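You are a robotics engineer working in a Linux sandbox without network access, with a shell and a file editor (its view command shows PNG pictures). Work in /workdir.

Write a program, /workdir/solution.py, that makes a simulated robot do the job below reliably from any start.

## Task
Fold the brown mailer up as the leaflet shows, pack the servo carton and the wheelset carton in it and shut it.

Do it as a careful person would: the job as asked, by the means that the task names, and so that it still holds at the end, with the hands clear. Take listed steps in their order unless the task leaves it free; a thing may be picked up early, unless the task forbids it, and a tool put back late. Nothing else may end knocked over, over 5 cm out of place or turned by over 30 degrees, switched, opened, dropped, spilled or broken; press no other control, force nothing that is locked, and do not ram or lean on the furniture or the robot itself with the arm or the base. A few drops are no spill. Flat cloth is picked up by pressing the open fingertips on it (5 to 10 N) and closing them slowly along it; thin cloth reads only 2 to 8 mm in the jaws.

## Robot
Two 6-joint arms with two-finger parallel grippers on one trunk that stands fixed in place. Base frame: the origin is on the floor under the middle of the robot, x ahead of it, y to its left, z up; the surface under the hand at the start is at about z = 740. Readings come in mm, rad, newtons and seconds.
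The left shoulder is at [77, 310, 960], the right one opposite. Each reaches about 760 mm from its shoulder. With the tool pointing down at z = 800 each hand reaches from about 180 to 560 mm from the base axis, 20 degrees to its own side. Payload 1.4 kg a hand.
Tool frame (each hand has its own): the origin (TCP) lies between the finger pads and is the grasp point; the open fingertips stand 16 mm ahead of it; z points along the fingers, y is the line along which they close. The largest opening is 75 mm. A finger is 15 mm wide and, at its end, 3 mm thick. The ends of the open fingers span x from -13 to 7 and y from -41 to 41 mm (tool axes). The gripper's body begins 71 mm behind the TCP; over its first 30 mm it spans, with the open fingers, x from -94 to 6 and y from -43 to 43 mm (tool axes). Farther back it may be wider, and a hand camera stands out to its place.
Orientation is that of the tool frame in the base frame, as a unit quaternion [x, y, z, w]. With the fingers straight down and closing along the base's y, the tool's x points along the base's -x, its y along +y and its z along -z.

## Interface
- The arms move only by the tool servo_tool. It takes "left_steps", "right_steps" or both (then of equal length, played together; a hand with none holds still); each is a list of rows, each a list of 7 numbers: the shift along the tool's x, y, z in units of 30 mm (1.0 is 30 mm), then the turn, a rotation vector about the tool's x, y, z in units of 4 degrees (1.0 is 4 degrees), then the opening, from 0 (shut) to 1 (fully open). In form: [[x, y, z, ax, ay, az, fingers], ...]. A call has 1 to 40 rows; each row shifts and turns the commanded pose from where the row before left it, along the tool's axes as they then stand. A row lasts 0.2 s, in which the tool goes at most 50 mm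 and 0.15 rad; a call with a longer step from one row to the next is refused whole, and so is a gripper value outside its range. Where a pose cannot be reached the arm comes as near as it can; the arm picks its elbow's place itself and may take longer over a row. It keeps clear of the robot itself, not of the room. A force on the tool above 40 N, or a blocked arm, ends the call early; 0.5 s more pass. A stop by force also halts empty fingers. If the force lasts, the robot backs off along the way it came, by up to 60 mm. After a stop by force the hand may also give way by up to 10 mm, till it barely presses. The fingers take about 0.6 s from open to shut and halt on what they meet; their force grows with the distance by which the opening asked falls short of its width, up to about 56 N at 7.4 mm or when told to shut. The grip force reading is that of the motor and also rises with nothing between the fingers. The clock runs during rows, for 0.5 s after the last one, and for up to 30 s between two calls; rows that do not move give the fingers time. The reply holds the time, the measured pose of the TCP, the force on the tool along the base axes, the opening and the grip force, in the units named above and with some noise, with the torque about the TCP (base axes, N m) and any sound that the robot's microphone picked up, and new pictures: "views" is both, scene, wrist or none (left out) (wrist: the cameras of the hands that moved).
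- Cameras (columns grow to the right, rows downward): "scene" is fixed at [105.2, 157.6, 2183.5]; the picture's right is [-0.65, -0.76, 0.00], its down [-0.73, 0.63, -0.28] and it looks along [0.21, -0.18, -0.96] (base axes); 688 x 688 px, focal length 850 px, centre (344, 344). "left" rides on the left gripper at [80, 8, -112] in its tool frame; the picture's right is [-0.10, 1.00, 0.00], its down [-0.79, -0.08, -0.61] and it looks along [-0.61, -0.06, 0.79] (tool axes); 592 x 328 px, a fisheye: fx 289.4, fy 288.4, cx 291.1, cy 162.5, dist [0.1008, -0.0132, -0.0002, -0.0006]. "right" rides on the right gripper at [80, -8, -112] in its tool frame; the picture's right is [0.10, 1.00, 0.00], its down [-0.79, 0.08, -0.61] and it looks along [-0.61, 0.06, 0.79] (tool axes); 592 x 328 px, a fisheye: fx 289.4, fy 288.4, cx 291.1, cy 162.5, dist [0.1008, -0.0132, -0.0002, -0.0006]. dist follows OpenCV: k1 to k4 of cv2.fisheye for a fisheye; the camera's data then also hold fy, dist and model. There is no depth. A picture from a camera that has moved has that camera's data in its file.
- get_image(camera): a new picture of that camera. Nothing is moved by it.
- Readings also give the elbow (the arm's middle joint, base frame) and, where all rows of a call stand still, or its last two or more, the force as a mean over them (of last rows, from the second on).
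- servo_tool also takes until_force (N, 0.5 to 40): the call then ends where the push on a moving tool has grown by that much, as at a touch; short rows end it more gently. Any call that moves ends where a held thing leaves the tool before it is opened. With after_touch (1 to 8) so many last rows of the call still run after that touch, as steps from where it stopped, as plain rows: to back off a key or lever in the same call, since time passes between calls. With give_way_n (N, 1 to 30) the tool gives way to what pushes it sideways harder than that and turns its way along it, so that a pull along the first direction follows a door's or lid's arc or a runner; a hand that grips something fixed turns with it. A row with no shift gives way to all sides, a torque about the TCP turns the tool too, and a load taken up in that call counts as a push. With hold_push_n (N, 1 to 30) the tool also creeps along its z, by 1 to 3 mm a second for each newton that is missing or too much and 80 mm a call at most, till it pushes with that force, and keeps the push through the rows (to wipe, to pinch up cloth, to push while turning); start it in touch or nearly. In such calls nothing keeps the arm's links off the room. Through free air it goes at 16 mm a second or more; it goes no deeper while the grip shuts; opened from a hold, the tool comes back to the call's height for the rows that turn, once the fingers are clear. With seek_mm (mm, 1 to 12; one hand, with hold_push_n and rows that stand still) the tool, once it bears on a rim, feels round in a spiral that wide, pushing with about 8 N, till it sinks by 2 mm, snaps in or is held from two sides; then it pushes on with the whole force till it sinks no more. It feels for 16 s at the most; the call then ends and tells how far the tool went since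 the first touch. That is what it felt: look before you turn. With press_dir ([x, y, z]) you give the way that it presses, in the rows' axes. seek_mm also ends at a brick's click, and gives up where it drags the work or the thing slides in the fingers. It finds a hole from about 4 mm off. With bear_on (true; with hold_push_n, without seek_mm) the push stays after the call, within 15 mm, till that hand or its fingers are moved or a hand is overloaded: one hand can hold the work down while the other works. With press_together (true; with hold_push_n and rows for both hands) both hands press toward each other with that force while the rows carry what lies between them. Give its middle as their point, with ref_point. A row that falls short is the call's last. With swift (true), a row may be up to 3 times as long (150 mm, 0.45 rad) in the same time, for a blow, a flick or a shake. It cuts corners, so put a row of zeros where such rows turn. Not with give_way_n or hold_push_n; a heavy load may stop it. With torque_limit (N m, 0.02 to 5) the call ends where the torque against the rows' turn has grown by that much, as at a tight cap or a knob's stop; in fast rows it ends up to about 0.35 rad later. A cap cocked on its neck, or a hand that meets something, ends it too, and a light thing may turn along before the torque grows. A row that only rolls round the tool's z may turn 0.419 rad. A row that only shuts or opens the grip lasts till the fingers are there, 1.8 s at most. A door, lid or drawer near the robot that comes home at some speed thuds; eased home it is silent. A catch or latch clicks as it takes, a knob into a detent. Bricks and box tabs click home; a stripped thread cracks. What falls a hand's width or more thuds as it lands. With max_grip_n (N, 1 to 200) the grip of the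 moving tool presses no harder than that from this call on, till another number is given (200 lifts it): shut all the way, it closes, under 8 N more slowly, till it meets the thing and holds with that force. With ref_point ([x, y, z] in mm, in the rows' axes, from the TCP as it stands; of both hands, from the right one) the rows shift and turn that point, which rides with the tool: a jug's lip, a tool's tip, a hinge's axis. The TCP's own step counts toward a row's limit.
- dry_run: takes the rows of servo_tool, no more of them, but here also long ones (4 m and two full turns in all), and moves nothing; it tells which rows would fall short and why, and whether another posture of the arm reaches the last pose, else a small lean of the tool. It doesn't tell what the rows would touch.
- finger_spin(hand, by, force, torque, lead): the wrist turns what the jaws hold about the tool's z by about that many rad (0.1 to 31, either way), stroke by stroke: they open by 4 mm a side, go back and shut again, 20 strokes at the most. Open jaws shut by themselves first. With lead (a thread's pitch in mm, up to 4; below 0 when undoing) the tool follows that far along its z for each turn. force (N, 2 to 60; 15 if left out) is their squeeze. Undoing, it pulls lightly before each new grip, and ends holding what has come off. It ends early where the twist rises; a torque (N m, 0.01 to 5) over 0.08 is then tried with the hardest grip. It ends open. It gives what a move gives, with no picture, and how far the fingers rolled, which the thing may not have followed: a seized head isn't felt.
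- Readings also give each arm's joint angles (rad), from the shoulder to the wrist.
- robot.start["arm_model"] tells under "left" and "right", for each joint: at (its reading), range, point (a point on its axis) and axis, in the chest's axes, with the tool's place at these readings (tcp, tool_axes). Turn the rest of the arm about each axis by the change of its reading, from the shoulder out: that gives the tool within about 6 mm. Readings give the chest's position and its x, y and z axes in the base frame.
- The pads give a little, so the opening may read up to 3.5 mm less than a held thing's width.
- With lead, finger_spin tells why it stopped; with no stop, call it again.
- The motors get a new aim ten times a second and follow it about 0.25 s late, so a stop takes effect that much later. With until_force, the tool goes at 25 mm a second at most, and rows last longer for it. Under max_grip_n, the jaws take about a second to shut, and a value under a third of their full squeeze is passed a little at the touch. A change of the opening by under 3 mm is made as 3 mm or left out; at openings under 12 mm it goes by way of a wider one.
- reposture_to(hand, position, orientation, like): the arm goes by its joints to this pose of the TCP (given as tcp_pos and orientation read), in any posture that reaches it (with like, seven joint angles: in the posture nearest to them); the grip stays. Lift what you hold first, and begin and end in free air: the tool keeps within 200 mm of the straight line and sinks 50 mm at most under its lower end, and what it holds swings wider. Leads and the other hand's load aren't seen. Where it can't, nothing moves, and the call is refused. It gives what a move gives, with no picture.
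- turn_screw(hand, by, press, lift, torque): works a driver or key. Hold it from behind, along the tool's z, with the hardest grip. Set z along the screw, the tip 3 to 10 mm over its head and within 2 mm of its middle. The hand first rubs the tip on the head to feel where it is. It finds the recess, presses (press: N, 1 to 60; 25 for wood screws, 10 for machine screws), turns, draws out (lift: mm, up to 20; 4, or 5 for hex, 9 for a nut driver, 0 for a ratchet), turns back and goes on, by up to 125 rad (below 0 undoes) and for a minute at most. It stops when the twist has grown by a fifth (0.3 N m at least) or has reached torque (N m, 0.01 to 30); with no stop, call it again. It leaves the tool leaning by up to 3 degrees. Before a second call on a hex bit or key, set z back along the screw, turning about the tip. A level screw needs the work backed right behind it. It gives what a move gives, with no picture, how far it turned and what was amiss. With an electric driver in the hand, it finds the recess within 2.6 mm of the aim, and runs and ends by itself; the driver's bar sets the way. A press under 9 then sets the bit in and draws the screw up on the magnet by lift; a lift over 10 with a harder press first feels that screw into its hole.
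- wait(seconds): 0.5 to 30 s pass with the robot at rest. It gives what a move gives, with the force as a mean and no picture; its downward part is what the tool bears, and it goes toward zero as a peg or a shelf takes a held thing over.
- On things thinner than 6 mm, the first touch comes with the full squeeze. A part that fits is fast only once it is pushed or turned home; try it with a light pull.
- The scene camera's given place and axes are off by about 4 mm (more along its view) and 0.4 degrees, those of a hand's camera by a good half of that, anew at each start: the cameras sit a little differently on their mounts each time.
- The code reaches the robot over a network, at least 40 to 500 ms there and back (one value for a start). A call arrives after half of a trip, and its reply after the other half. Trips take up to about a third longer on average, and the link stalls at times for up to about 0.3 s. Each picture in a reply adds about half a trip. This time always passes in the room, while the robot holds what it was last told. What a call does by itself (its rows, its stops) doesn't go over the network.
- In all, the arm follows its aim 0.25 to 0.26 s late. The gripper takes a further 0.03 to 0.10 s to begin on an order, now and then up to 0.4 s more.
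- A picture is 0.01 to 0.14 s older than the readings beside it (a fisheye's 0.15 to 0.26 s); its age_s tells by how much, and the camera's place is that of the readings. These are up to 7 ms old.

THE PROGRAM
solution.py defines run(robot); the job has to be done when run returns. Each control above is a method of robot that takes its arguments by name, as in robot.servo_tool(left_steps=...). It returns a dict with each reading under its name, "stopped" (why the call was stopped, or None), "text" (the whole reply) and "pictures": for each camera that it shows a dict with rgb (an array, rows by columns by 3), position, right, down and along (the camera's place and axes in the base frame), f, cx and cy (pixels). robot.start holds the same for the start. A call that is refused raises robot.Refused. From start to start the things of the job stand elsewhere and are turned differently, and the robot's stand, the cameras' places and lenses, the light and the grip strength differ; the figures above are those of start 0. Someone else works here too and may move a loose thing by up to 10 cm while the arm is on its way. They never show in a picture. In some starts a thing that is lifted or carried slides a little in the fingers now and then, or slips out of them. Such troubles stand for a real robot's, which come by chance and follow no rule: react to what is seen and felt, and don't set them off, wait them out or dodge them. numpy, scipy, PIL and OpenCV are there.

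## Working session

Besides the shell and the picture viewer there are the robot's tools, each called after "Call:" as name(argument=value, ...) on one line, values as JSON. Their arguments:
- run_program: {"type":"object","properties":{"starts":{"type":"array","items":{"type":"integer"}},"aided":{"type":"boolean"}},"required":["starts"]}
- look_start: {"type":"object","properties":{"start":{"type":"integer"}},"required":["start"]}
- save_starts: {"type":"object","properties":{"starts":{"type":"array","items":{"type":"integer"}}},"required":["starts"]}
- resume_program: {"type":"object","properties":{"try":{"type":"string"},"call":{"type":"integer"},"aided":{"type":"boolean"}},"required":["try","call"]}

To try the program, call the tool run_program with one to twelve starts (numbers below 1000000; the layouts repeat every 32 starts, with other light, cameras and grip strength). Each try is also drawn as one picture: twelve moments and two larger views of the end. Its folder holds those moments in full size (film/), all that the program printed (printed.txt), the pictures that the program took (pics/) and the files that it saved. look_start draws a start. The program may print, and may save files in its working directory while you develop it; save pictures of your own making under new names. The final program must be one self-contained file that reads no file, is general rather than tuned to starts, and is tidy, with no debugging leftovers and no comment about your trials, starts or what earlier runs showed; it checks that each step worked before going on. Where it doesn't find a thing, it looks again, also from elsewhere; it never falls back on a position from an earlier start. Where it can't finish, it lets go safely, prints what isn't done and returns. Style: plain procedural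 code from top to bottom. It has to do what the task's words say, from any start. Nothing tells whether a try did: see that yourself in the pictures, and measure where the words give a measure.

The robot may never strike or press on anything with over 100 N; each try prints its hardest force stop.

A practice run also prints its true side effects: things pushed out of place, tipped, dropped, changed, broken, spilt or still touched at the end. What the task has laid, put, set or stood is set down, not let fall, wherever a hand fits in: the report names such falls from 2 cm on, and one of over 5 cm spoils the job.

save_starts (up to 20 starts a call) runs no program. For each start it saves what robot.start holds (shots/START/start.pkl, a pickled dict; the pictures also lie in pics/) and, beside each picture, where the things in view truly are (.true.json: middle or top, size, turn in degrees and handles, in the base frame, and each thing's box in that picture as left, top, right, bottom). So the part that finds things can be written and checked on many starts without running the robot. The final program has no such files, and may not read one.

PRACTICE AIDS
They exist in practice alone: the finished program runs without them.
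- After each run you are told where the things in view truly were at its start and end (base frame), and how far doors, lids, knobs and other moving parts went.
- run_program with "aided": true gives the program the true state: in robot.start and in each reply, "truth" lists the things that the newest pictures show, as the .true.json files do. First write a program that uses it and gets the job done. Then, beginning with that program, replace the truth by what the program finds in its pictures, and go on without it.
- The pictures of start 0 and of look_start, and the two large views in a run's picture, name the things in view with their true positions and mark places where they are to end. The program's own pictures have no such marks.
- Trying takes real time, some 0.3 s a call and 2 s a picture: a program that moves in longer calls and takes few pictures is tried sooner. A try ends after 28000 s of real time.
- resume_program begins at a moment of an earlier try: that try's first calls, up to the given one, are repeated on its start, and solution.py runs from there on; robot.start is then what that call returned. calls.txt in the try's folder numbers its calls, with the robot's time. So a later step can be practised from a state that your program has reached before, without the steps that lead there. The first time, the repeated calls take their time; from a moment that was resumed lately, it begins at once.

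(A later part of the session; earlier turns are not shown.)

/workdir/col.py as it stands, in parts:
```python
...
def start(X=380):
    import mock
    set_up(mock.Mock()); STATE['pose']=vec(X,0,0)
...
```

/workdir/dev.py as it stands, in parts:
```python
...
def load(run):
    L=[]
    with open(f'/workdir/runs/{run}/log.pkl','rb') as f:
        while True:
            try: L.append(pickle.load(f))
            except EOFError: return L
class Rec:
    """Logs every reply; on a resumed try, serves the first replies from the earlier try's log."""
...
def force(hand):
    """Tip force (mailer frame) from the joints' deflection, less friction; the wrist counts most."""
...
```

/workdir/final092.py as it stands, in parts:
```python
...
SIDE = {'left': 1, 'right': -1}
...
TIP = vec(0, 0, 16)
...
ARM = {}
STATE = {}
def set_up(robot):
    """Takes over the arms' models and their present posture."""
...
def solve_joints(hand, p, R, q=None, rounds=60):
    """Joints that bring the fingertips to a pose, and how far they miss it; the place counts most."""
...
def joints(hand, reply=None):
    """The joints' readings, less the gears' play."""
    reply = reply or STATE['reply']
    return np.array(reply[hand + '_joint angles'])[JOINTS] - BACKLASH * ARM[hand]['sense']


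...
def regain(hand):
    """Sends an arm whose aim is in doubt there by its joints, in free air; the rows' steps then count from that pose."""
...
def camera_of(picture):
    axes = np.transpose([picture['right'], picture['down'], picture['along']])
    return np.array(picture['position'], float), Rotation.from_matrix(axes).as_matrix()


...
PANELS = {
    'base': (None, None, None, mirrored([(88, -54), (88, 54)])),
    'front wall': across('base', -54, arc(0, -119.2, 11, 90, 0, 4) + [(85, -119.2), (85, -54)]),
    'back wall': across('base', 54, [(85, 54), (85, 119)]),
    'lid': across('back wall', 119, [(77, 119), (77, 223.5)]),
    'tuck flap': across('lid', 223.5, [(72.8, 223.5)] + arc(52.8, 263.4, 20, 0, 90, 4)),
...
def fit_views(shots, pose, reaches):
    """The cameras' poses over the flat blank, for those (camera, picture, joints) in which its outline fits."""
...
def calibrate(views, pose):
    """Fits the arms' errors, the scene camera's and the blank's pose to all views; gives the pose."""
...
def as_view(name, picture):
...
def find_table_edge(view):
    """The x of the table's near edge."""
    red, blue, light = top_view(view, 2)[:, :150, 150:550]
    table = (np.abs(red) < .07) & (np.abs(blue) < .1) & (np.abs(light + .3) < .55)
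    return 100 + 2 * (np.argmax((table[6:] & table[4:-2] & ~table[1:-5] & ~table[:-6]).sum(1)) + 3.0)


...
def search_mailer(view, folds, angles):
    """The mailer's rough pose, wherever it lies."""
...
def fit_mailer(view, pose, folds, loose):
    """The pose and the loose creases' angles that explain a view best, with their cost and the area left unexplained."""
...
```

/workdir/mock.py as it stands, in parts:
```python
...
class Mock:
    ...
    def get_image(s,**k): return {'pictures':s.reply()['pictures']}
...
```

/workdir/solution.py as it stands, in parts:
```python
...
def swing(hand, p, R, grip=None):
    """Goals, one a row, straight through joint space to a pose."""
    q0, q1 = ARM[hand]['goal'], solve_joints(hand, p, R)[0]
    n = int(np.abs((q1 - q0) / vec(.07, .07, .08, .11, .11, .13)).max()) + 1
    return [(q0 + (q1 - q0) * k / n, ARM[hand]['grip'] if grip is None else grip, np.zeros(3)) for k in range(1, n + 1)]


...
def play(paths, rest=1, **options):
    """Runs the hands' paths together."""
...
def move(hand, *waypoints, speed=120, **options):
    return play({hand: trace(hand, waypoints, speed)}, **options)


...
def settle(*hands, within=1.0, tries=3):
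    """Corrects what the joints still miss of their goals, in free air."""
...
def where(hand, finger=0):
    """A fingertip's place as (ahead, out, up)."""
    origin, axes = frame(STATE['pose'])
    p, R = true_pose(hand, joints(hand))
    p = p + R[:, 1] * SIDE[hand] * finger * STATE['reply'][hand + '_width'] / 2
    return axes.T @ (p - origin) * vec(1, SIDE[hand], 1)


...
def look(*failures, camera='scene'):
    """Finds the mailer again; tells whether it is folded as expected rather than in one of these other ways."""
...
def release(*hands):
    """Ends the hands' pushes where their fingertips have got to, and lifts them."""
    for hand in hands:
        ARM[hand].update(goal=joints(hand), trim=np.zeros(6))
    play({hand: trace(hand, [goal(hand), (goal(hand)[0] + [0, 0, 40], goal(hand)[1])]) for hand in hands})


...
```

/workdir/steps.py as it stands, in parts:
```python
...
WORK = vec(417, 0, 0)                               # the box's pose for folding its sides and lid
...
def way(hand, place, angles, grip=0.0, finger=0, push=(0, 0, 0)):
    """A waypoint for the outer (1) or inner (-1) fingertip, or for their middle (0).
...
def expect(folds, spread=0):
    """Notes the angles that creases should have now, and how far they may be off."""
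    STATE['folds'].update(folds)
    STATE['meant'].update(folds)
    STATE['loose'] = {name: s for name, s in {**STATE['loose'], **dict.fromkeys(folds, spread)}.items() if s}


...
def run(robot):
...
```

Call:
run_program(starts=[6023,6019,6017,6020,6032,6036])

```text
start 6023: the program ran to its end; ended at 988 s after 528 calls; force stops 0; side effects: none; picture: runs/092_start6023/film.png
truly, at the start (base frame, mm): brown mailer middle [481.0, -68.0, 741.0], turned -136.0 degrees; servo carton middle [471.0, 208.0, 750.0], turned 70.0 degrees; brown mailer inside top [484.0, -71.0, 743.0], turned -136.0 degrees; wheelset carton middle [485.0, -438.0, 749.0], turned 83.0 degrees; brown mailer right inner wall middle [343.0, -201.0, 741.0], turned to 0.0 degrees (shut 90.0, open 0.0); brown mailer right wall top middle [368.0, -177.0, 741.0], turned to 0.0 degrees (shut 90.0, open 0.0); brown mailer right front ear middle [344.0, -82.0, 741.0], turned to -0.0 degrees (shut 90.0, open 0.0); brown mailer right outer wall middle [394.0, -152.0, 741.0], turned to -0.0 degrees (shut 90.0, open 0.0); brown mailer right back ear middle [462.0, -205.0, 741.0], turned to 0.0 degrees (shut 90.0, open 0.0); brown mailer front wall middle [422.0, -6.0, 741.0], turned to 0.0 degrees (shut 90.0, open 0.0); brown mailer back wall middle [542.0, -131.0, 741.0], turned to -0.0 degrees (shut 90.0, open 0.0); brown mailer right lid wing middle [528.0, -262.0, 741.0], turned to 0.0 degrees (shut 90.0, open 0.0); brown mailer lid middle [600.0, -192.0, 741.0], turned to -0.0 degrees (shut 90.0, open 0.0); brown mailer left front ear middle [501.0, 69.0, 741.0], turned to -0.0 degrees (shut 90.0, open 0.0); brown mailer left outer wall middle [569.0, 16.0, 741.0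], turned to -0.0 degrees (shut 90.0, open 0.0); brown mailer left back ear middle [619.0, -54.0, 741.0], turned to 0.0 degrees (shut 90.0, open 0.0)
truly, at the end (base frame, mm): brown mailer middle [430.0, -3.0, 741.0], turned -90.0 degrees; servo carton middle [431.0, 24.0, 753.0], turned 1.0 degrees
truly, parts that move: brown mailer right inner wall turns from 90 (shut) to 0 (open) degrees: 0 at the start, 0 to 114.1 on the way, 91.7 at the end; brown mailer right wall top turns from 90 (shut) to 0 (open) degrees: 0 at the start, 0 to 89 on the way, 87.6 at the end; brown mailer right front ear turns from 90 (shut) to 0 (open) degrees: -0 at the start, -5.9 to 150.4 on the way, 89.5 at the end; brown mailer right outer wall turns from 90 (shut) to 0 (open) degrees: -0 at the start, -0.2 to 90.4 on the way, 89.6 at the end; brown mailer right back ear turns from 90 (shut) to 0 (open) degrees: 0 at the start, -0.9 to 152.5 on the way, 89.5 at the end; brown mailer front wall turns from 90 (shut) to 0 (open) degrees: 0 at the start, -0.1 to 137.8 on the way, 89.3 at the end; brown mailer back wall turns from 90 (shut) to 0 (open) degrees: -0 at the start, -0 to 138.3 on the way, 91 at the end; brown mailer right lid wing turns from 90 (shut) to 0 (open) degrees: 0 at the start, 0 to 160.8 on the way, 94.7 at the end
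Done: the mailer is folded, packed and shut.

start 6019: the program ran to its end; ended at 1049 s after 548 calls; force stops 0; side effects: none; picture: runs/092_start6019/film.png
truly, at the start (base frame, mm): brown mailer middle [495.0, 23.0, 741.0], turned -131.0 degrees; servo carton middle [496.0, 303.0, 750.0], turned -28.0 degrees; brown mailer inside top [498.0, 20.0, 743.0], turned -131.0 degrees; wheelset carton middle [497.0, -322.0, 749.0], turned -42.0 degrees; brown mailer right inner wall middle [369.0, -122.0, 741.0], turned to 0.0 degrees (shut 90.0, open 0.0); brown mailer right wall top middle [392.0, -96.0, 741.0], turned to 0.0 degrees (shut 90.0, open 0.0); brown mailer right outer wall middle [415.0, -69.0, 741.0], turned to -0.0 degrees (shut 90.0, open 0.0); brown mailer right front ear middle [359.0, -3.0, 741.0], turned to -0.0 degrees (shut 90.0, open 0.0); brown mailer right back ear middle [488.0, -115.0, 741.0], turned to 0.0 degrees (shut 90.0, open 0.0); brown mailer front wall middle [430.0, 79.0, 741.0], turned to 0.0 degrees (shut 90.0, open 0.0); brown mailer right lid wing middle [558.0, -166.0, 741.0], turned to 0.0 degrees (shut 90.0, open 0.0); brown mailer back wall middle [560.0, -34.0, 741.0], turned to -0.0 degrees (shut 90.0, open 0.0); brown mailer lid middle [624.0, -90.0, 741.0], turned to -0.0 degrees (shut 90.0, open 0.0); brown mailer left front ear middle [502.0, 161.0, 741.0], turned to -0.0 degrees (shut 90.0, open 0.0); brown mailer left outer wall middle [574.0, 114.0, 741.0], turned to -0.0 degrees (shut 90.0, open 0.0); brown mailer left back ear middle [631.0, 49.0, 741.0], turned to 0.0 degrees (shut 90.0, open 0.0)
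truly, at the end (base frame, mm): brown mailer middle [352.0, 154.0, 741.0], turned -99.0 degrees; servo carton middle [352.0, 173.0, 753.0], turned -9.0 degrees; brown mailer inside top [356.0, 154.0, 743.0], turned -99.0 degrees; brown mailer left wall top middle [365.0, 238.0, 807.0], turned to 85.8 degrees (shut 90.0, open 0.0); brown mailer left outer wall middle [365.0, 242.0, 774.0], turned to 89.6 degrees (shut 90.0, open 0.0); brown mailer left inner wall middle [364.0, 235.0, 775.0], turned to 93.5 degrees (shut 90.0, open 0.0); brown mailer left lid wing middle [365.0, 229.0, 780.0], turned to 93.4 degrees (shut 90.0, open 0.0); brown mailer front wall middle [298.0, 163.0, 774.0], turned to 89.3 degrees (shut 90.0, open 0.0); brown mailer tuck flap middle [301.0, 162.0, 773.0], turned to 88.2 degrees (shut 90.0, open 0.0)
truly, parts that move: brown mailer right inner wall turns from 90 (shut) to 0 (open) degrees: 0 at the start, 0 to 119.4 on the way, 92 at the end; brown mailer right wall top turns from 90 (shut) to 0 (open) degrees: 0 at the start, 0 to 88.9 on the way, 87.4 at the end; brown mailer right outer wall turns from 90 (shut) to 0 (open) degrees: -0 at the start, -0 to 90.4 on the way, 89.6 at the end; brown mailer right front ear turns from 90 (shut) to 0 (open) degrees: -0 at the start, -3.8 to 148.8 on the way, 89.5 at the end; brown mailer right back ear turns from 90 (shut) to 0 (open) degrees: 0 at the start, -0.8 to 151.4 on the way, 89.5 at the end; brown mailer front wall turns from 90 (shut) to 0 (open) degrees: 0 at the start, -0.1 to 136.6 on the way, 89.3 at the end; brown mailer right lid wing turns from 90 (shut) to 0 (open) degrees: 0 at the start, 0 to 159.8 on the way, 93.9 at the end; brown mailer back wall turns from 90 (shut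) to 0 (open) degrees: -0 at the start, -0 to 138.7 on the way, 91 at the end
Done: the mailer is folded, packed and shut.

start 6017: the program ran to its end; ended at 972 s after 533 calls; force stops 0; side effects: none; picture: runs/092_start6017/film.png
truly, at the start (base frame, mm): brown mailer middle [382.0, -14.0, 741.0], turned -117.0 degrees; servo carton middle [351.0, 222.0, 750.0], turned -100.0 degrees; brown mailer inside top [385.0, -16.0, 743.0], turned -117.0 degrees; wheelset carton middle [403.0, -405.0, 749.0], turned 73.0 degrees; brown mailer front wall middle [305.0, 25.0, 741.0], turned to 0.0 degrees (shut 90.0, open 0.0); brown mailer left front ear middle [356.0, 121.0, 741.0], turned to -0.0 degrees (shut 90.0, open 0.0); brown mailer right front ear middle [256.0, -72.0, 741.0], turned to -0.0 degrees (shut 90.0, open 0.0); brown mailer left outer wall middle [437.0, 93.0, 741.0], turned to -0.0 degrees (shut 90.0, open 0.0); brown mailer right inner wall middle [293.0, -185.0, 741.0], turned to 0.0 degrees (shut 90.0, open 0.0); brown mailer right wall top middle [310.0, -154.0, 741.0], turned to 0.0 degrees (shut 90.0, open 0.0); brown mailer right outer wall middle [326.0, -122.0, 741.0], turned to -0.0 degrees (shut 90.0, open 0.0); brown mailer left wall top middle [454.0, 125.0, 741.0], turned to 0.0 degrees (shut 90.0, open 0.0); brown mailer right back ear middle [407.0, -150.0, 741.0], turned to 0.0 degrees (shut 90.0, open 0.0); brown mailer back wall middle [459.0, -54.0, 741.0], turned to -0.0 degrees (shut 90.0, open 0.0); brown mailer left inner wall middle [470.0, 156.0, 741.0], turned to 0.0 degrees (shut 90.0, open 0.0); brown mailer left back ear middle [507.0, 43.0, 741.0], turned to 0.0 degrees (shut 90.0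, open 0.0)
truly, at the end (base frame, mm): brown mailer middle [352.0, 164.0, 741.0], turned -101.0 degrees; servo carton middle [355.0, 180.0, 753.0], turned -11.0 degrees; brown mailer inside top [356.0, 164.0, 743.0], turned -101.0 degrees; brown mailer left wall top middle [368.0, 248.0, 807.0], turned to 81.3 degrees (shut 90.0, open 0.0); brown mailer left outer wall middle [368.0, 251.0, 774.0], turned to 89.6 degrees (shut 90.0, open 0.0); brown mailer left inner wall middle [367.0, 245.0, 776.0], turned to 98.0 degrees (shut 90.0, open 0.0); brown mailer left lid wing middle [367.0, 239.0, 780.0], turned to 92.4 degrees (shut 90.0, open 0.0); brown mailer front wall middle [299.0, 174.0, 774.0], turned to 89.3 degrees (shut 90.0, open 0.0); brown mailer tuck flap middle [302.0, 174.0, 773.0], turned to 88.2 degrees (shut 90.0, open 0.0)
truly, parts that move: brown mailer front wall turns from 90 (shut) to 0 (open) degrees: 0 at the start, 0 to 137.9 on the way, 89.3 at the end; brown mailer left front ear turns from 90 (shut) to 0 (open) degrees: -0 at the start, -6.2 to 155.1 on the way, 89.5 at the end; brown mailer right front ear turns from 90 (shut) to 0 (open) degrees: -0 at the start, -6.2 to 150.9 on the way, 89.5 at the end; brown mailer left outer wall turns from 90 (shut) to 0 (open) degrees: -0 at the start, -0 to 90.4 on the way, 89.6 at the end; brown mailer right inner wall turns from 90 (shut) to 0 (open) degrees: 0 at the start, 0 to 114.4 on the way, 91.4 at the end; brown mailer right wall top turns from 90 (shut) to 0 (open) degrees: 0 at the start, 0 to 89.3 on the way, 87.9 at the end; brown mailer right outer wall turns from 90 (shut) to 0 (open) degrees: -0 at the start, -0 to 90.4 on the way, 89.6 at the end; brown mailer left wall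 top turns from 90 (shut) to 0 (open) degrees: 0 at the start, -0.1 to 91.2 on the way, 81.3 at the end
Done: the mailer is folded, packed and shut.

start 6020: the program ran to its end; ended at 1081 s after 531 calls; force stops 0; side effects: none; picture: runs/092_start6020/film.png
truly, at the start (base frame, mm): brown mailer middle [435.0, 85.0, 741.0], turned -124.0 degrees; servo carton middle [439.0, 381.0, 750.0], turned 51.0 degrees; brown mailer inside top [439.0, 83.0, 743.0], turned -124.0 degrees; wheelset carton middle [496.0, -269.0, 749.0], turned 154.0 degrees; brown mailer right inner wall middle [327.0, -73.0, 741.0], turned to 0.0 degrees (shut 90.0, open 0.0); brown mailer right wall top middle [347.0, -44.0, 741.0], turned to 0.0 degrees (shut 90.0, open 0.0); brown mailer right outer wall middle [367.0, -15.0, 741.0], turned to -0.0 degrees (shut 90.0, open 0.0); brown mailer right back ear middle [444.0, -52.0, 741.0], turned to 0.0 degrees (shut 90.0, open 0.0); brown mailer right front ear middle [304.0, 44.0, 741.0], turned to -0.0 degrees (shut 90.0, open 0.0); brown mailer right lid wing middle [520.0, -95.0, 741.0], turned to 0.0 degrees (shut 90.0, open 0.0); brown mailer back wall middle [507.0, 37.0, 741.0], turned to -0.0 degrees (shut 90.0, open 0.0); brown mailer front wall middle [364.0, 134.0, 741.0], turned to 0.0 degrees (shut 90.0, open 0.0); brown mailer lid middle [577.0, -11.0, 741.0], turned to -0.0 degrees (shut 90.0, open 0.0); brown mailer left back ear middle [567.0, 127.0, 741.0], turned to 0.0 degrees (shut 90.0, open 0.0); brown mailer tuck flap middle [644.0, -57.0, 741.0], turned to -0.0 degrees (shut 90.0, open 0.0); brown mailer left outer wall middle [504.0, 185.0, 741.0], turned to -0.0 degrees (shut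 90.0, open 0.0)
truly, at the end (base frame, mm): brown mailer middle [424.0, -2.0, 741.0], turned -90.0 degrees; servo carton middle [426.0, 25.0, 753.0], turned 0.0 degrees; brown mailer inside top [428.0, -2.0, 743.0], turned -90.0 degrees
truly, parts that move: brown mailer right inner wall turns from 90 (shut) to 0 (open) degrees: 0 at the start, 0 to 114 on the way, 91.5 at the end; brown mailer right wall top turns from 90 (shut) to 0 (open) degrees: 0 at the start, 0 to 89.2 on the way, 87.8 at the end; brown mailer right outer wall turns from 90 (shut) to 0 (open) degrees: -0 at the start, -0 to 90.4 on the way, 89.6 at the end; brown mailer right back ear turns from 90 (shut) to 0 (open) degrees: 0 at the start, -0.9 to 150 on the way, 89.5 at the end; brown mailer right front ear turns from 90 (shut) to 0 (open) degrees: -0 at the start, -4.7 to 151.6 on the way, 89.5 at the end; brown mailer right lid wing turns from 90 (shut) to 0 (open) degrees: 0 at the start, 0 to 159.1 on the way, 93.1 at the end; brown mailer back wall turns from 90 (shut) to 0 (open) degrees: -0 at the start, -0 to 138.1 on the way, 91 at the end; brown mailer front wall turns from 90 (shut) to 0 (open) degrees: 0 at the start, -0.1 to 137.1 on the way, 89.3 at the end
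Done: the mailer is folded, packed and shut.

start 6032: the program ran to its end; ended at 1109 s after 538 calls; force stops 0; side effects: none; picture: runs/092_start6032/film.png
truly, at the start (base frame, mm): brown mailer middle [442.0, 102.0, 741.0], turned -66.0 degrees; servo carton middle [467.0, 382.0, 750.0], turned 45.0 degrees; brown mailer inside top [446.0, 103.0, 743.0], turned -66.0 degrees; wheelset carton middle [400.0, -220.0, 749.0], turned -111.0 degrees; brown mailer right front ear middle [409.0, -32.0, 741.0], turned to -0.0 degrees (shut 90.0, open 0.0); brown mailer front wall middle [364.0, 67.0, 741.0], turned to 0.0 degrees (shut 90.0, open 0.0); brown mailer left front ear middle [320.0, 166.0, 741.0], turned to -0.0 degrees (shut 90.0, open 0.0); brown mailer right outer wall middle [492.0, -9.0, 741.0], turned to -0.0 degrees (shut 90.0, open 0.0); brown mailer right wall top middle [506.0, -41.0, 741.0], turned to 0.0 degrees (shut 90.0, open 0.0); brown mailer right inner wall middle [521.0, -74.0, 741.0], turned to 0.0 degrees (shut 90.0, open 0.0); brown mailer left outer wall middle [393.0, 212.0, 741.0], turned to -0.0 degrees (shut 90.0, open 0.0); brown mailer right back ear middle [564.0, 37.0, 741.0], turned to 0.0 degrees (shut 90.0, open 0.0); brown mailer left inner wall middle [364.0, 277.0, 741.0], turned to 0.0 degrees (shut 90.0, open 0.0); brown mailer left wall top middle [378.0, 245.0, 741.0], turned to 0.0 degrees (shut 90.0, open 0.0); brown mailer back wall middle [521.0, 137.0, 741.0], turned to -0.0 degrees (shut 90.0, open 0.0); brown mailer left back ear middle [475.0, 236.0, 741.0], turned to 0.0 degrees (shut 90.0, open 0.0)
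truly, at the end (base frame, mm): brown mailer middle [415.0, 2.0, 741.0], turned -90.0 degrees; servo carton middle [410.0, 29.0, 753.0], turned 0.0 degrees
truly, parts that move: brown mailer right front ear turns from 90 (shut) to 0 (open) degrees: -0 at the start, -6.8 to 151.1 on the way, 89.5 at the end; brown mailer front wall turns from 90 (shut) to 0 (open) degrees: 0 at the start, 0 to 138.3 on the way, 89.3 at the end; brown mailer left front ear turns from 90 (shut) to 0 (open) degrees: -0 at the start, -6.8 to 154.5 on the way, 89.5 at the end; brown mailer right outer wall turns from 90 (shut) to 0 (open) degrees: -0 at the start, -0 to 90.4 on the way, 89.6 at the end; brown mailer right wall top turns from 90 (shut) to 0 (open) degrees: 0 at the start, -0.3 to 89.4 on the way, 88 at the end; brown mailer right inner wall turns from 90 (shut) to 0 (open) degrees: 0 at the start, 0 to 135.3 on the way, 91.4 at the end; brown mailer left outer wall turns from 90 (shut) to 0 (open) degrees: -0 at the start, -0 to 90.4 on the way, 89.6 at the end; brown mailer right back ear turns from 90 (shut) to 0 (open) degrees: 0 at the start, -5.3 to 158.4 on the way, 89.5 at the end
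Done: the mailer is folded, packed and shut.

start 6036: the program ran to its end; ended at 1089 s after 541 calls; force stops 0; side effects: none; picture: runs/092_start6036/film.png
truly, at the start (base frame, mm): brown mailer middle [487.0, -42.0, 741.0], turned -121.0 degrees; servo carton middle [502.0, 379.0, 750.0], turned 14.0 degrees; brown mailer inside top [490.0, -44.0, 743.0], turned -121.0 degrees; wheelset carton middle [507.0, -329.0, 749.0], turned 160.0 degrees; brown mailer right front ear middle [358.0, -91.0, 741.0], turned to -0.0 degrees (shut 90.0, open 0.0); brown mailer right wall top middle [406.0, -176.0, 741.0], turned to 0.0 degrees (shut 90.0, open 0.0); brown mailer right inner wall middle [388.0, -206.0, 741.0], turned to 0.0 degrees (shut 90.0, open 0.0); brown mailer right outer wall middle [424.0, -145.0, 741.0], turned to -0.0 degrees (shut 90.0, open 0.0); brown mailer front wall middle [413.0, 3.0, 741.0], turned to 0.0 degrees (shut 90.0, open 0.0); brown mailer right back ear middle [504.0, -179.0, 741.0], turned to 0.0 degrees (shut 90.0, open 0.0); brown mailer back wall middle [561.0, -86.0, 741.0], turned to -0.0 degrees (shut 90.0, open 0.0); brown mailer left front ear middle [470.0, 96.0, 741.0], turned to -0.0 degrees (shut 90.0, open 0.0); brown mailer right lid wing middle [582.0, -216.0, 741.0], turned to 0.0 degrees (shut 90.0, open 0.0); brown mailer left outer wall middle [549.0, 62.0, 741.0], turned to -0.0 degrees (shut 90.0, open 0.0); brown mailer lid middle [634.0, -130.0, 741.0], turned to -0.0 degrees (shut 90.0, open 0.0); brown mailer left back ear middle [616.0, 8.0, 741.0], turned to 0.0 degrees (shut 90.0, open 0.0)
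truly, at the end (base frame, mm): brown mailer middle [420.0, -1.0, 741.0], turned -90.0 degrees; servo carton middle [422.0, 26.0, 753.0], turned 0.0 degrees
truly, parts that move: brown mailer right front ear turns from 90 (shut) to 0 (open) degrees: -0 at the start, -4.7 to 152.5 on the way, 89.5 at the end; brown mailer right wall top turns from 90 (shut) to 0 (open) degrees: 0 at the start, 0 to 88.4 on the way, 86.9 at the end; brown mailer right inner wall turns from 90 (shut) to 0 (open) degrees: 0 at the start, 0 to 125.3 on the way, 92.4 at the end; brown mailer right outer wall turns from 90 (shut) to 0 (open) degrees: -0 at the start, -0 to 90.5 on the way, 89.6 at the end; brown mailer front wall turns from 90 (shut) to 0 (open) degrees: 0 at the start, 0 to 137.1 on the way, 89.2 at the end; brown mailer right back ear turns from 90 (shut) to 0 (open) degrees: 0 at the start, -0.8 to 152.3 on the way, 89.5 at the end; brown mailer back wall turns from 90 (shut) to 0 (open) degrees: -0 at the start, -0 to 138.5 on the way, 91 at the end; brown mailer left front ear turns from 90 (shut) to 0 (open) degrees: -0 at the start, -4.7 to 149.9 on the way, 89.5 at the end
Done: the mailer is folded, packed and shut.
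```

```bash
cd /workdir && tail -48 runs/092_start6017/calls.txt | tr '\n' ';'; echo; tail -48 runs/092_start6019/calls.txt | tr '\n' ';'; ls runs/092_start6017 runs/092_start6017/pics | tail -30
```

```text
486 875.5 s servo_tool;487 876.7 s servo_tool;488 879.9 s servo_tool;489 884.1 s servo_tool;490 884.1 s get_image;491 884.5 s get_image;492 888.9 s servo_tool;493 890.9 s servo_tool;494 891.8 s servo_tool;495 891.9 s get_image;496 893.1 s servo_tool;497 895.4 s servo_tool;498 895.5 s get_image;499 897.8 s servo_tool;500 899.2 s servo_tool;501 900.8 s servo_tool;502 902.1 s servo_tool;503 903.5 s servo_tool;504 905.9 s servo_tool;505 907.6 s servo_tool;506 907.7 s get_image;507 909.7 s servo_tool;508 911.0 s servo_tool;509 912.0 s servo_tool;510 913.8 s servo_tool;511 915.4 s servo_tool;512 916.9 s servo_tool;513 918.2 s servo_tool;514 919.4 s servo_tool;515 920.7 s servo_tool;516 922.4 s servo_tool;517 924.3 s servo_tool;518 925.7 s servo_tool;519 927.2 s servo_tool;520 928.8 s servo_tool;521 930.4 s servo_tool;522 934.7 s servo_tool;523 941.5 s servo_tool;524 944.9 s servo_tool;525 946.9 s servo_tool;526 949.1 s servo_tool;527 955.1 s servo_tool;528 955.2 s get_image;529 962.8 s servo_tool;530 962.8 s get_image;531 965.3 s servo_tool;532 965.3 s get_image;533 971.8 s servo_tool;
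501 952.9 s servo_tool;502 954.0 s servo_tool;503 955.0 s servo_tool;504 955.2 s get_image;505 956.5 s servo_tool;506 958.9 s servo_tool;507 959.1 s get_image;508 961.6 s servo_tool;509 963.0 s servo_tool;510 964.7 s servo_tool;511 966.2 s servo_tool;512 967.6 s servo_tool;513 970.2 s servo_tool;514 972.1 s servo_tool;515 972.3 s get_image;516 974.4 s servo_tool;517 975.9 s servo_tool;518 977.0 s servo_tool;519 979.4 s servo_tool;520 981.8 s servo_tool;521 983.4 s servo_tool;522 985.2 s servo_tool;523 986.5 s servo_tool;524 987.9 s servo_tool;525 989.2 s servo_tool;526 990.7 s servo_tool;527 992.1 s servo_tool;528 993.3 s servo_tool;529 995.2 s servo_tool;530 996.5 s servo_tool;531 997.6 s servo_tool;532 999.2 s servo_tool;533 1000.9 s servo_tool;534 1002.6 s servo_tool;535 1007.1 s servo_tool;536 1013.9 s servo_tool;537 1017.4 s servo_tool;538 1019.5 s servo_tool;539 1021.8 s servo_tool;540 1022.6 s reposture_to;541 1028.5 s servo_tool;542 1029.4 s reposture_to;543 1029.5 s get_image;544 1037.1 s servo_tool;545 1037.2 s get_image;546 1042.2 s servo_tool;547 1042.3 s get_image;548 1048.9 s servo_tool;463_scene.json
463_scene.png
466_scene.json
466_scene.png
471_scene.json
471_scene.png
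494_scene.json
494_scene.png
498_scene.json
498_scene.png
504_scene.json
504_scene.png
506_scene.json
506_scene.png
527_scene.json
527_scene.png
528_scene.json
528_scene.png
532_scene.json
532_scene.png
535_scene.json
535_scene.png
543_scene.json
543_scene.png
565_scene.json
565_scene.png
567_right.json
567_right.png
569_right.json
569_right.png
```

Call:
save_starts(starts=[6017])

```text
shots/6017: start.pkl, pics/000_scene.true.json, pics/000_right.true.json, pics/000_left.true.json
```

```bash
cd /workdir && ls runs/092_start6017/pics | head -32 | grep png | tr '\n' ' '; cat runs/092_start6017/pics/$(ls runs/092_start6017/pics | grep left.json | sed -n 2p); echo; cat sight.py | sed -n 1,110p
```

```text
000_left.png 000_right.png 000_scene.png 003_scene.png 004_left.png 006_left.png 007_left.png 009_left.png 010_left.png 014_right.png 016_right.png 017_right.png 019_right.png 020_right.png 024_scene.png 025_scene.png {"position": [297.5, 96.1, 996.4], "right": [0.7211, 0.6925, -0.0209], "down": [0.562, -0.5671, 0.602], "along": [0.4051, -0.4459, -0.7981], "f": 289.4, "cx": 291.1, "cy": 162.5, "fy": 288.4, "dist": [0.1008, -0.0132, -0.0002, -0.0006], "model": "fisheye", "age_s": 0.187}
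from core import *
from scipy.optimize import least_squares

# ---------------------------------------------------------------- finding things

CARTONS = {'servo carton': vec(72, 44, 20), 'wheelset carton': vec(80, 38, 19)}


def snap(*names):
    """New pictures, each with its camera's true pose and its colours less the table's."""
    return [as_view(name, STATE['robot'].get_image(camera=name)['pictures'][name]) for name in names]


def hidden(picture, camera):
    """The pixels that the arms cover, taken as rods that taper from one radius to another."""
    mask = np.zeros(picture['rgb'].shape[:2], 'u1')
    for hand, s in SIDE.items():
        tcp, R, axes, (_, shoulder, elbow, wrist, motor, flange) = nominal_pose(hand, joints(hand) + ARM[hand]['errors'][:6], True)
        crank = elbow + .2 * (wrist - elbow) + .3 * np.cross(wrist - elbow, axes[2])
        rods = [(shoulder, elbow, 48, 56), (elbow, crank, 56, 52), (crank, wrist, 44, 38), (wrist, flange, 42, 40),
                (motor, 1.4 * motor - .4 * flange, 44, 44), (flange, tcp + R @ vec(-45, 0, -100), 40, 44)]
        parts = [((0, 0, -135), (85, 8 * s, -118), 12, 24)]
        for side in (1, -1):
            jaw = side * (STATE['reply'][hand + '_width'] / 2 + 4)
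            parts += [((-75, 22 * side, -90), (-12, 22 * side, -90), 32, 32), ((-38, jaw, -55), (0, jaw, 10), 38, 10)]
        for a, b, first, last in rods + [(tcp + R @ a, tcp + R @ b, *radii) for a, b, *radii in parts]:
            for middle, radius in zip(np.linspace(a, b, 12), np.linspace(first, last, 12)):
                depth = (middle - camera[0]) @ camera[1][:, 2]
                if depth > 2 * radius:
                    cv2.circle(mask, np.int32(project(picture, camera, middle)).tolist(), int(picture['f'] * radius / depth), 1, -1)
    return mask > 0


def as_view(name, picture):
    camera = scene_camera(picture) if name == 'scene' else true_camera(name, joints(name))
    tones = np.dstack(colours(picture))
    if name == 'scene':
        tones[hidden(picture, camera)] = 9
    X, Y = np.mgrid[340:700:8, -460:460:8]
    uv = project(picture, camera, np.dstack([X, Y, X * 0 + TABLE]).reshape(-1, 3)).astype(int)
    uv = uv[((uv >= 0) & (uv < tones.shape[1::-1])).all(1)]
    samples = tones[uv[:, 1], uv[:, 0]]
    samples = np.vstack([samples[samples[:, 0] < 9], tones[0, :1]])
    samples = samples[samples[:, 2] >= np.median(samples[:, 2]) - .7]
    table = np.median(samples[samples[:, 0] <= np.percentile(samples[:, 0], 50)], 0)
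    tones -= table.astype('f4')
    glare = (picture['rgb'][..., 0] > 248) & (tones[..., 1] > -.3)
    tones[glare, 0] = np.maximum(tones[glare, 0], -1.15 * tones[glare, 1])
    return dict(picture=picture, camera=camera, tones=tones)


def top_view(view, step):
    """A view's tones on the table's plane; rows run along x from 100, columns along y from -700."""
    X, Y = np.mgrid[100:860:step, -700:700:step]
    uv = project(view['picture'], view['camera'], np.dstack([X, Y, X * 0 + TABLE])).astype('f4')
    return cv2.remap(view['tones'], uv[..., 0], uv[..., 1], cv2.INTER_LINEAR, borderValue=(9, 9, 9)).transpose(2, 0, 1)


def on_table(view, points):
    """Where the camera's rays through these points meet the table."""
    eye = view['camera'][0]
    return eye[:2] + (points - eye)[..., :2] * (eye[2] - TABLE) / np.maximum(eye[2] - points[..., 2:], 10)


def find_table_edge(view):
    """The x of the table's near edge."""
    red, blue, light = top_view(view, 2)[:, :150, 150:550]
    table = (np.abs(red) < .07) & (np.abs(blue) < .1) & (np.abs(light + .3) < .55)
    return 100 + 2 * (np.argmax((table[6:] & table[4:-2] & ~table[1:-5] & ~table[:-6]).sum(1)) + 3.0)


def carton_patches(view, name):
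    """Outlines, on the table's plane, of the patches that have a carton's colour."""
    red, blue, light = top_view(view, 1.5)
    tint = np.minimum(blue - red, 2.5 * blue) if name == 'servo carton' else np.minimum(-1.25 * blue - 1.5 * red, -blue)
    mask = tint > np.where(light > .08, .1, .2)
    mask = cv2.morphologyEx(mask.astype('u1'), cv2.MORPH_CLOSE, np.ones((7, 7)))
    mask = cv2.morphologyEx(mask, cv2.MORPH_OPEN, np.ones((3, 3)))
    contours = cv2.findContours(mask, cv2.RETR_EXTERNAL, cv2.CHAIN_APPROX_NONE)[0]
    outlines = [np.float32(contour[:, 0, ::-1] * 1.5 + [100, -700]) for contour in contours]
    return [outline for outline in outlines if 300 < cv2.contourArea(outline) < 12000]


def find_carton(name, views):
    """A carton's pose and its size as it lies, from the view that shows it best, or None."""
    rays = np.transpose(arc(0, 0, 1, 0, 345, 24))
    corners = np.array([(x, y, z) for x in (-.5, .5) for y in (-.5, .5) for z in (0, 1)])
    best = (2.5, None)
    for view in views:
        for outline in carton_patches(view, name):
            box = cv2.boxPoints(cv2.minAreaRect(outline))
            long = max(np.diff(box[:3], axis=0), key=np.linalg.norm)
            for doubt, order in ((0, [0, 1, 2]), (1, [0, 2, 1]), (1.5, [1, 2, 0])):
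                size = CARTONS[name][order]

                def misfit(pose):
                    origin, axes = frame(pose)
                    return (on_table(view, origin + corners * size @ axes.T) @ rays).max(0) - (outline @ rays).max(0)

                for spin in (0, 60, 120):
                    fit = least_squares(misfit, [*box.mean(0), np.degrees(np.arctan2(long[1], long[0])) + spin], max_nfev=12)
                    error = doubt + fit.fun.std() + max(abs(fit.fun.mean() - 1) - 2, 0)
                    if error < best[0]:
                        best = error, (fit.x, size); STATE['mean']=fit.fun.mean()
    STATE['carton_fit'] = best[0]
    return best[1]


def card_map(view, centre):
    """For each square millimetre round a place: 1 where the view shows card, -1 where table, 0 where anything else."""
```

```bash
cd /workdir && cat > rebuild.py <<'E'
import sys; sys.path.insert(0,'/workdir')
import steps, glob, json, pickle, os
from steps import *
from dev import Rec, say
from PIL import Image
def pic(f):
    p=json.load(open(f[:-3]+'json')); p['rgb']=np.array(Image.open(f).convert('RGB')); return p
def calib(run):
    class RB: pass
    rb=RB(); rb.start=pickle.load(open('/workdir/shots/%s/start.pkl'%run.split('start')[1],'rb'))
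    set_up(rb)
    fs=sorted(glob.glob('/workdir/runs/%s/pics/*.png'%run))[3:14]
    shots=[]
    for f in fs:
        name=f.split('_')[-1][:-4]; p=pic(f)
        if name=='scene': shots.append((name,p,None)); continue
        place,axes=camera_of(p); cp,cR=ARM[name]['camera']; R=axes@cR.T; t=place-R@cp
        q,m=solve_joints(name,t+R@TIP,R); shots.append((name,p,q)); print(f,m)
    view=as_view('scene',shots[0][1])
    pose=fit_mailer(view, search_mailer(view, {}, range(0, 360, 4)), {}, {})['pose'] if STATE.setdefault('edge',find_table_edge(view)) else 0
    for reaches in ((40, 30, 25, 15, 8, 4, 3, 3), (15, 8, 4, 3, 3)):
        views = fit_views(shots, pose, reaches); pose = calibrate(views, pose)
    print(pose,[round(float(v['misfit']),1) for v in views],STATE['edge'])
    pickle.dump((ARM['left']['errors'],ARM['right']['errors'],STATE['scene_fix'],STATE['edge']),open('/workdir/cal_%s.pkl'%run,'wb'))
def restore(robot,run,watch=False):
    rb=Rec(robot,watch=watch); live=rb.start
    rb.start=pickle.load(open('/workdir/shots/%s/start.pkl'%run.split('start')[1],'rb'))
    set_up(rb); STATE['reply']=live
    rb.truth.setdefault('brown mailer',dict(centre=[0,0,0],yaw=-90))
    ARM['left']['errors'],ARM['right']['errors'],STATE['scene_fix'],STATE['edge']=pickle.load(open('/workdir/cal_%s.pkl'%run,'rb'))
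    for h in SIDE:
        q=joints(h); ARM[h].update(goal=q,aim=q,lost=True); regain(h)
    STATE.update(pose=WORK.copy(),latched=True)
    expect({n:90 for n in PANELS if n!='base'}); expect({'back wall':89,'tuck flap':65}); expect({'lid':0},6)
    return rb
if __name__=='__main__':
    calib(sys.argv[1])
    STATE['pose']=WORK
    for pose in (WORK, WORK+[20,25,8], WORK+[20,-25,-8], WORK+[-20,25,-8], WORK+[20,25,-8],WORK+[-20,-25,8]):
        STATE['pose']=pose
        for lean in (45,50,57,65):
            q,m=solve_joints('left',*way('left',(0,82,69),(0,lean,90),.85)[:2]); print(pose,lean,np.round(q,2).tolist(),round(m,1))
    print(ARM['left']['limits'].T.round(2).tolist())
E
python3 rebuild.py 092_start6017
```

```text
/workdir/runs/092_start6017/pics/004_left.png 0.019337750531785665
/workdir/runs/092_start6017/pics/006_left.png 0.0011632624303734738
/workdir/runs/092_start6017/pics/007_left.png 0.00041386086994078445
/workdir/runs/092_start6017/pics/009_left.png 0.015148714877762806
/workdir/runs/092_start6017/pics/010_left.png 0.00033736865881793125
/workdir/runs/092_start6017/pics/014_right.png 0.014700188504298738
/workdir/runs/092_start6017/pics/016_right.png 0.0019495867908414925
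/workdir/runs/092_start6017/pics/017_right.png 0.00037601016931483117
/workdir/runs/092_start6017/pics/019_right.png 0.007502210998213423
/workdir/runs/092_start6017/pics/020_right.png 0.028762032513396738
[373.5 -16.8 -27.8] [1.4, 1.2, 4.9, 7.5, 5.7, 4.8, 1.9, 10.4, 7.4, 3.7, 4.4] 170.0
[417.   0.   0.] 45 [0.31, 0.55, 1.87, 0.44, 0.82, -1.1] 0.0
[417.   0.   0.] 50 [0.27, 0.56, 1.9, 0.38, 0.73, -1.11] 0.0
[417.   0.   0.] 57 [0.23, 0.58, 1.95, 0.28, 0.6, -1.11] 0.0
[417.   0.   0.] 65 [0.18, 0.61, 2.0, 0.16, 0.46, -1.1] 0.0
[437.  25.   8.] 45 [0.25, 0.5, 1.95, 0.33, 0.85, -0.99] 0.0
[437.  25.   8.] 50 [0.22, 0.51, 2.0, 0.25, 0.76, -0.99] 0.0
[437.  25.   8.] 57 [0.17, 0.52, 2.06, 0.13, 0.64, -0.98] 0.0
[437.  25.   8.] 65 [0.12, 0.56, 2.12, -0.05, 0.5, -0.95] 0.0
[437. -25.  -8.] 45 [0.33, 0.73, 1.54, 0.68, 0.79, -1.25] 0.0
[437. -25.  -8.] 50 [0.3, 0.74, 1.57, 0.64, 0.7, -1.27] 0.0
[437. -25.  -8.] 57 [0.26, 0.76, 1.6, 0.6, 0.58, -1.29] 0.0
[437. -25.  -8.] 65 [0.22, 0.8, 1.62, 0.55, 0.43, -1.32] 0.0
[397.  25.  -8.] 45 [0.24, 0.58, 1.8, 0.66, 0.78, -1.37] 0.0
[397.  25.  -8.] 50 [0.21, 0.6, 1.81, 0.65, 0.69, -1.41] 0.0
[397.  25.  -8.] 57 [0.16, 0.64, 1.81, 0.66, 0.56, -1.48] 0.0
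[397.  25.  -8.] 65 [0.11, 0.71, 1.79, 0.69, 0.42, -1.57] 0.0
[437.  25.  -8.] 45 [0.22, 0.71, 1.58, 0.78, 0.78, -1.4] 0.0
[437.  25.  -8.] 50 [0.19, 0.73, 1.58, 0.78, 0.69, -1.44] 0.0
[437.  25.  -8.] 57 [0.14, 0.77, 1.58, 0.78, 0.56, -1.5] 0.0
[437.  25.  -8.] 65 [0.1, 0.83, 1.56, 0.83, 0.42, -1.6] 0.0
[397. -25.   8.] 45 [0.42, 0.43, 2.09, 0.14, 0.92, -0.79] 0.0
[397. -25.   8.] 50 [0.39, 0.43, 2.15, 0.03, 0.84, -0.78] 0.0
[397. -25.   8.] 57 [0.34, 0.44, 2.23, -0.15, 0.72, -0.75] 0.0
[397. -25.   8.] 65 [0.29, 0.5, 2.31, -0.4, 0.6, -0.69] 0.0
[[-2.58, -1.54, 0.03, -1.54, 0.03, -2.06], [3.02, 2.06, 3.05, 1.54, 3.11, 2.06]]
```

```bash
cd /workdir && cat > t_pin.py <<'E'
from rebuild import *
def truth(tag):
    rb=STATE['robot']; r=rb.get_image(camera='left')
    say(rb.n, tag, [(t['name'][13:], t['centre'], t.get('now')) for t in r.get('truth') if t['name'].endswith(('left wall top',))], where('left'), __import__('dev').force('left'))
def run(robot):
    rb=restore(robot,'092_start6017')
    look()
    hand='left'; angles=(0,57,90)
    play({hand: swing(hand, *way(hand, (-20, 200, 130), angles, .85)[:3])})
    for out,F in ((82,13),(82,24),(84,13),(80,13)):
        move(hand, way(hand, (0, 130, 110), angles,.85), way(hand, (0, out, 82), angles,.85), rest=0)
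        settle(hand); look()
        move(hand, way(hand,(0,out,71),angles,.85), speed=30)
        truth('touch')
        move(hand, way(hand,(0,out,71),angles,.85,push=(0,-1,-F)), speed=60,rest=4)
        truth('pin %d %d'%(out,F))
        release(hand)
        truth('free')
    print(open('notes.txt').read())
E
echo "import sys; sys.path.insert(0,'/workdir')
from t_pin import run" > solution.py
```

```text
(no output)
```

Call:
resume_program(try="092_start6017", call=489, aided=true)

```text
start 6017: the program ran to its end; ended at 935 s after 48 calls; force stops 0; side effects: none; picture: runs/094_start6017/film.png
truly, at the start (base frame, mm): brown mailer middle [382.0, -14.0, 741.0], turned -117.0 degrees; servo carton middle [351.0, 222.0, 750.0], turned -100.0 degrees; brown mailer inside top [385.0, -16.0, 743.0], turned -117.0 degrees; wheelset carton middle [403.0, -405.0, 749.0], turned 73.0 degrees; brown mailer front wall middle [305.0, 25.0, 741.0], turned to 0.0 degrees (shut 90.0, open 0.0); brown mailer left front ear middle [356.0, 121.0, 741.0], turned to -0.0 degrees (shut 90.0, open 0.0); brown mailer right front ear middle [256.0, -72.0, 741.0], turned to -0.0 degrees (shut 90.0, open 0.0); brown mailer left outer wall middle [437.0, 93.0, 741.0], turned to -0.0 degrees (shut 90.0, open 0.0); brown mailer right inner wall middle [293.0, -185.0, 741.0], turned to 0.0 degrees (shut 90.0, open 0.0); brown mailer right wall top middle [310.0, -154.0, 741.0], turned to 0.0 degrees (shut 90.0, open 0.0); brown mailer right outer wall middle [326.0, -122.0, 741.0], turned to -0.0 degrees (shut 90.0, open 0.0); brown mailer left wall top middle [454.0, 125.0, 741.0], turned to 0.0 degrees (shut 90.0, open 0.0); brown mailer right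 back ear middle [407.0, -150.0, 741.0], turned to 0.0 degrees (shut 90.0, open 0.0); brown mailer back wall middle [459.0, -54.0, 741.0], turned to -0.0 degrees (shut 90.0, open 0.0); brown mailer left inner wall middle [470.0, 156.0, 741.0], turned to 0.0 degrees (shut 90.0, open 0.0); brown mailer left back ear middle [507.0, 43.0, 741.0], turned to 0.0 degrees (shut 90.0, open 0.0)
truly, at the end (base frame, mm): brown mailer middle [428.0, 0.0, 741.0], turned -93.0 degrees; servo carton middle [428.0, 28.0, 753.0], turned -2.0 degrees; brown mailer inside top [432.0, 0.0, 743.0], turned -93.0 degrees; wheelset carton middle [425.0, -26.0, 752.0], turned -3.0 degrees; brown mailer left lid wing middle [464.0, 74.0, 860.0], turned to 92.8 degrees (shut 90.0, open 0.0); brown mailer left wall top middle [432.0, 85.0, 807.0], turned to 88.1 degrees (shut 90.0, open 0.0); brown mailer left outer wall middle [432.0, 89.0, 774.0], turned to 89.6 degrees (shut 90.0, open 0.0); brown mailer left inner wall middle [431.0, 81.0, 775.0], turned to 91.2 degrees (shut 90.0, open 0.0); brown mailer lid middle [484.0, -2.0, 859.0], turned to -1.1 degrees (shut 90.0, open 0.0); brown mailer tuck flap middle [460.0, -1.0, 924.0], turned to 64.3 degrees (shut 90.0, open 0.0); brown mailer front wall middle [374.0, 2.0, 774.0], turned to 90.5 degrees (shut 90.0, open 0.0); brown mailer back wall middle [482.0, -2.0, 774.0], turned to 89.4 degrees (shut 90.0, open 0.0); brown mailer right lid wing middle [457.0, -75.0, 860.0], turned to 97.7 degrees (shut 90.0, open 0.0); brown mailer right wall top middle [424.0, -85.0, 807.0], turned to 87.9 degrees (shut 90.0, open 0.0); brown mailer right inner wall middle [424.0, -81.0, 775.0], turned to 91.4 degrees (shut 90.0, open 0.0); brown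 mailer right front ear middle [394.0, -84.0, 772.0], turned to 89.5 degrees (shut 90.0, open 0.0)
truly, parts that move: brown mailer front wall turns from 90 (shut) to 0 (open) degrees: 0 at the start, 0 to 137.9 on the way, 90.5 at the end; brown mailer left front ear turns from 90 (shut) to 0 (open) degrees: -0 at the start, -6.2 to 155.1 on the way, 89.8 at the end; brown mailer right front ear turns from 90 (shut) to 0 (open) degrees: -0 at the start, -6.2 to 150.9 on the way, 89.5 at the end; brown mailer left outer wall turns from 90 (shut) to 0 (open) degrees: -0 at the start, -0 to 90.4 on the way, 89.6 at the end; brown mailer right inner wall turns from 90 (shut) to 0 (open) degrees: 0 at the start, 0 to 114.4 on the way, 91.4 at the end; brown mailer right wall top turns from 90 (shut) to 0 (open) degrees: 0 at the start, 0 to 89.3 on the way, 87.9 at the end; brown mailer right outer wall turns from 90 (shut) to 0 (open) degrees: -0 at the start, -0 to 90.4 on the way, 89.6 at the end; brown mailer left wall top turns from 90 (shut) to 0 (open) degrees: 0 at the start, -0.1 to 89.6 on the way, 88.1 at the end
regain left True [0. 0. 0.]
regained [ 0.3 -0.1  0. ]
regain right True [0. 0. 0.]
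regained [ 0.2  0.1 -0. ]
3 look [420.4   1.4  -2.2] err [-6.6 -2.6 -0.2] cost -20985 wrong 0 [] l=-1 | 
9 look [420.7   1.4  -2.2] err [-6.3 -2.6 -0.2] cost -20654 wrong 0 [] l=-1 | BW=89.3 FW=90.5 LBE=89.5 LFE=89.5 LIW=91.1 LLW=92.6 LOW=89.6 LWT=88.2 RLW=97.8 RWT=88.0 TF=64.4
11 touch [('left wall top', [430.0, 89.0, 807.0], 88.2)] [-0.4 84.1 70.2] [-0.1 -0.3 -0.2]
13 pin 82 13 [('left wall top', [430.0, 89.0, 807.0], 88.2)] [-1.5 83.7 66.3] [ -0.4  -0.6 -12.4]
15 free [('left wall top', [429.0, 89.0, 807.0], 88.2)] [  0.5  82.8 111.4] [-0.2 -0.8 -2.3]
20 look [420.7   1.4  -2.2] err [-6.3 -2.6 -0.2] cost -20610 wrong 0 [] l=-1 | BW=89.4 FW=90.5 LFE=89.5 LIW=91.1 LLW=92.6 LOW=89.6 LWT=88.2 RIW=91.4 RLW=97.8 RWT=88.0 TF=64.4
22 touch [('left wall top', [429.0, 89.0, 807.0], 88.2)] [ 0.7 82.1 71.1] [-0.1 -0.1 -0.1]
24 pin 82 24 [('left wall top', [429.0, 88.0, 807.0], 88.2)] [-7.5 83.3 63.4] [ -0.4  -0.3 -23.1]
26 free [('left wall top', [430.0, 88.0, 807.0], 88.2)] [ -7.   80.1 109.5] [-0.1  0.5 -1. ]
31 look [421.2   0.6  -2.2] err [-5.8 -2.4 -0.2] cost -20697 wrong 0 [] l=-1 | BW=89.4 FW=90.5 LFE=89.6 LIW=91.1 LLW=92.7 LOW=89.6 LWT=88.2 RIW=91.4 RLW=97.8 RWT=88.0 TF=64.3
33 touch [('left wall top', [430.0, 88.0, 807.0], 88.2)] [ 0.8 84.8 71.9] [ 0.3 -0.6 -0. ]
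35 pin 84 13 [('left wall top', [430.0, 87.0, 807.0], 88.2)] [-0.8 85.5 65.8] [ -0.5  -0.6 -11.7]
37 free [('left wall top', [430.0, 87.0, 807.0], 88.1)] [  2.9  83.8 109.4] [-0.3 -0.3 -1.8]
42 look [420.7  -0.3  -2.4] err [-6.3 -2.3 -0.4] cost -20399 wrong 0 [] l=-1 | BW=89.4 FW=90.5 LFE=89.7 LIW=91.2 LLW=92.6 LOW=89.6 LWT=88.1 RIW=91.4 RLW=97.7 RWT=88.0 TF=64.3
44 touch [('left wall top', [430.0, 87.0, 807.0], 88.1)] [-1.2 80.7 72. ] [-0.2  0.5  0.9]
46 pin 80 13 [('left wall top', [430.0, 86.0, 807.0], 88.1)] [-3.2 80.6 66.8] [ -0.5   0.2 -11.3]
48 free [('left wall top', [432.0, 85.0, 807.0], 88.1)] [ -1.3  78.7 111.6] [-0.1 -0.5 -2.1]
```

```bash
cd /workdir && python3 - <<'E'
from PIL import Image
import glob
fs=sorted(glob.glob('runs/094*/pics/*left.png'))[-12:]
im=Image.new('RGB',(1184,984))
for i,f in enumerate([fs[k] for k in (0,1,4,7,9,10)]):
    im.paste(Image.open(f).point(lambda v:min(255,int(255*(v/255)**.7))),(592*(i%2),328*(i//2)))
im.save('v/a.png')
E
ls runs/094*/film
```

```text
00_0s.png
01_46s.png
02_91s.png
03_134s.png
04_189s.png
05_267s.png
06_410s.png
07_573s.png
08_746s.png
09_876s.png
10_906s.png
11_935s.png
```

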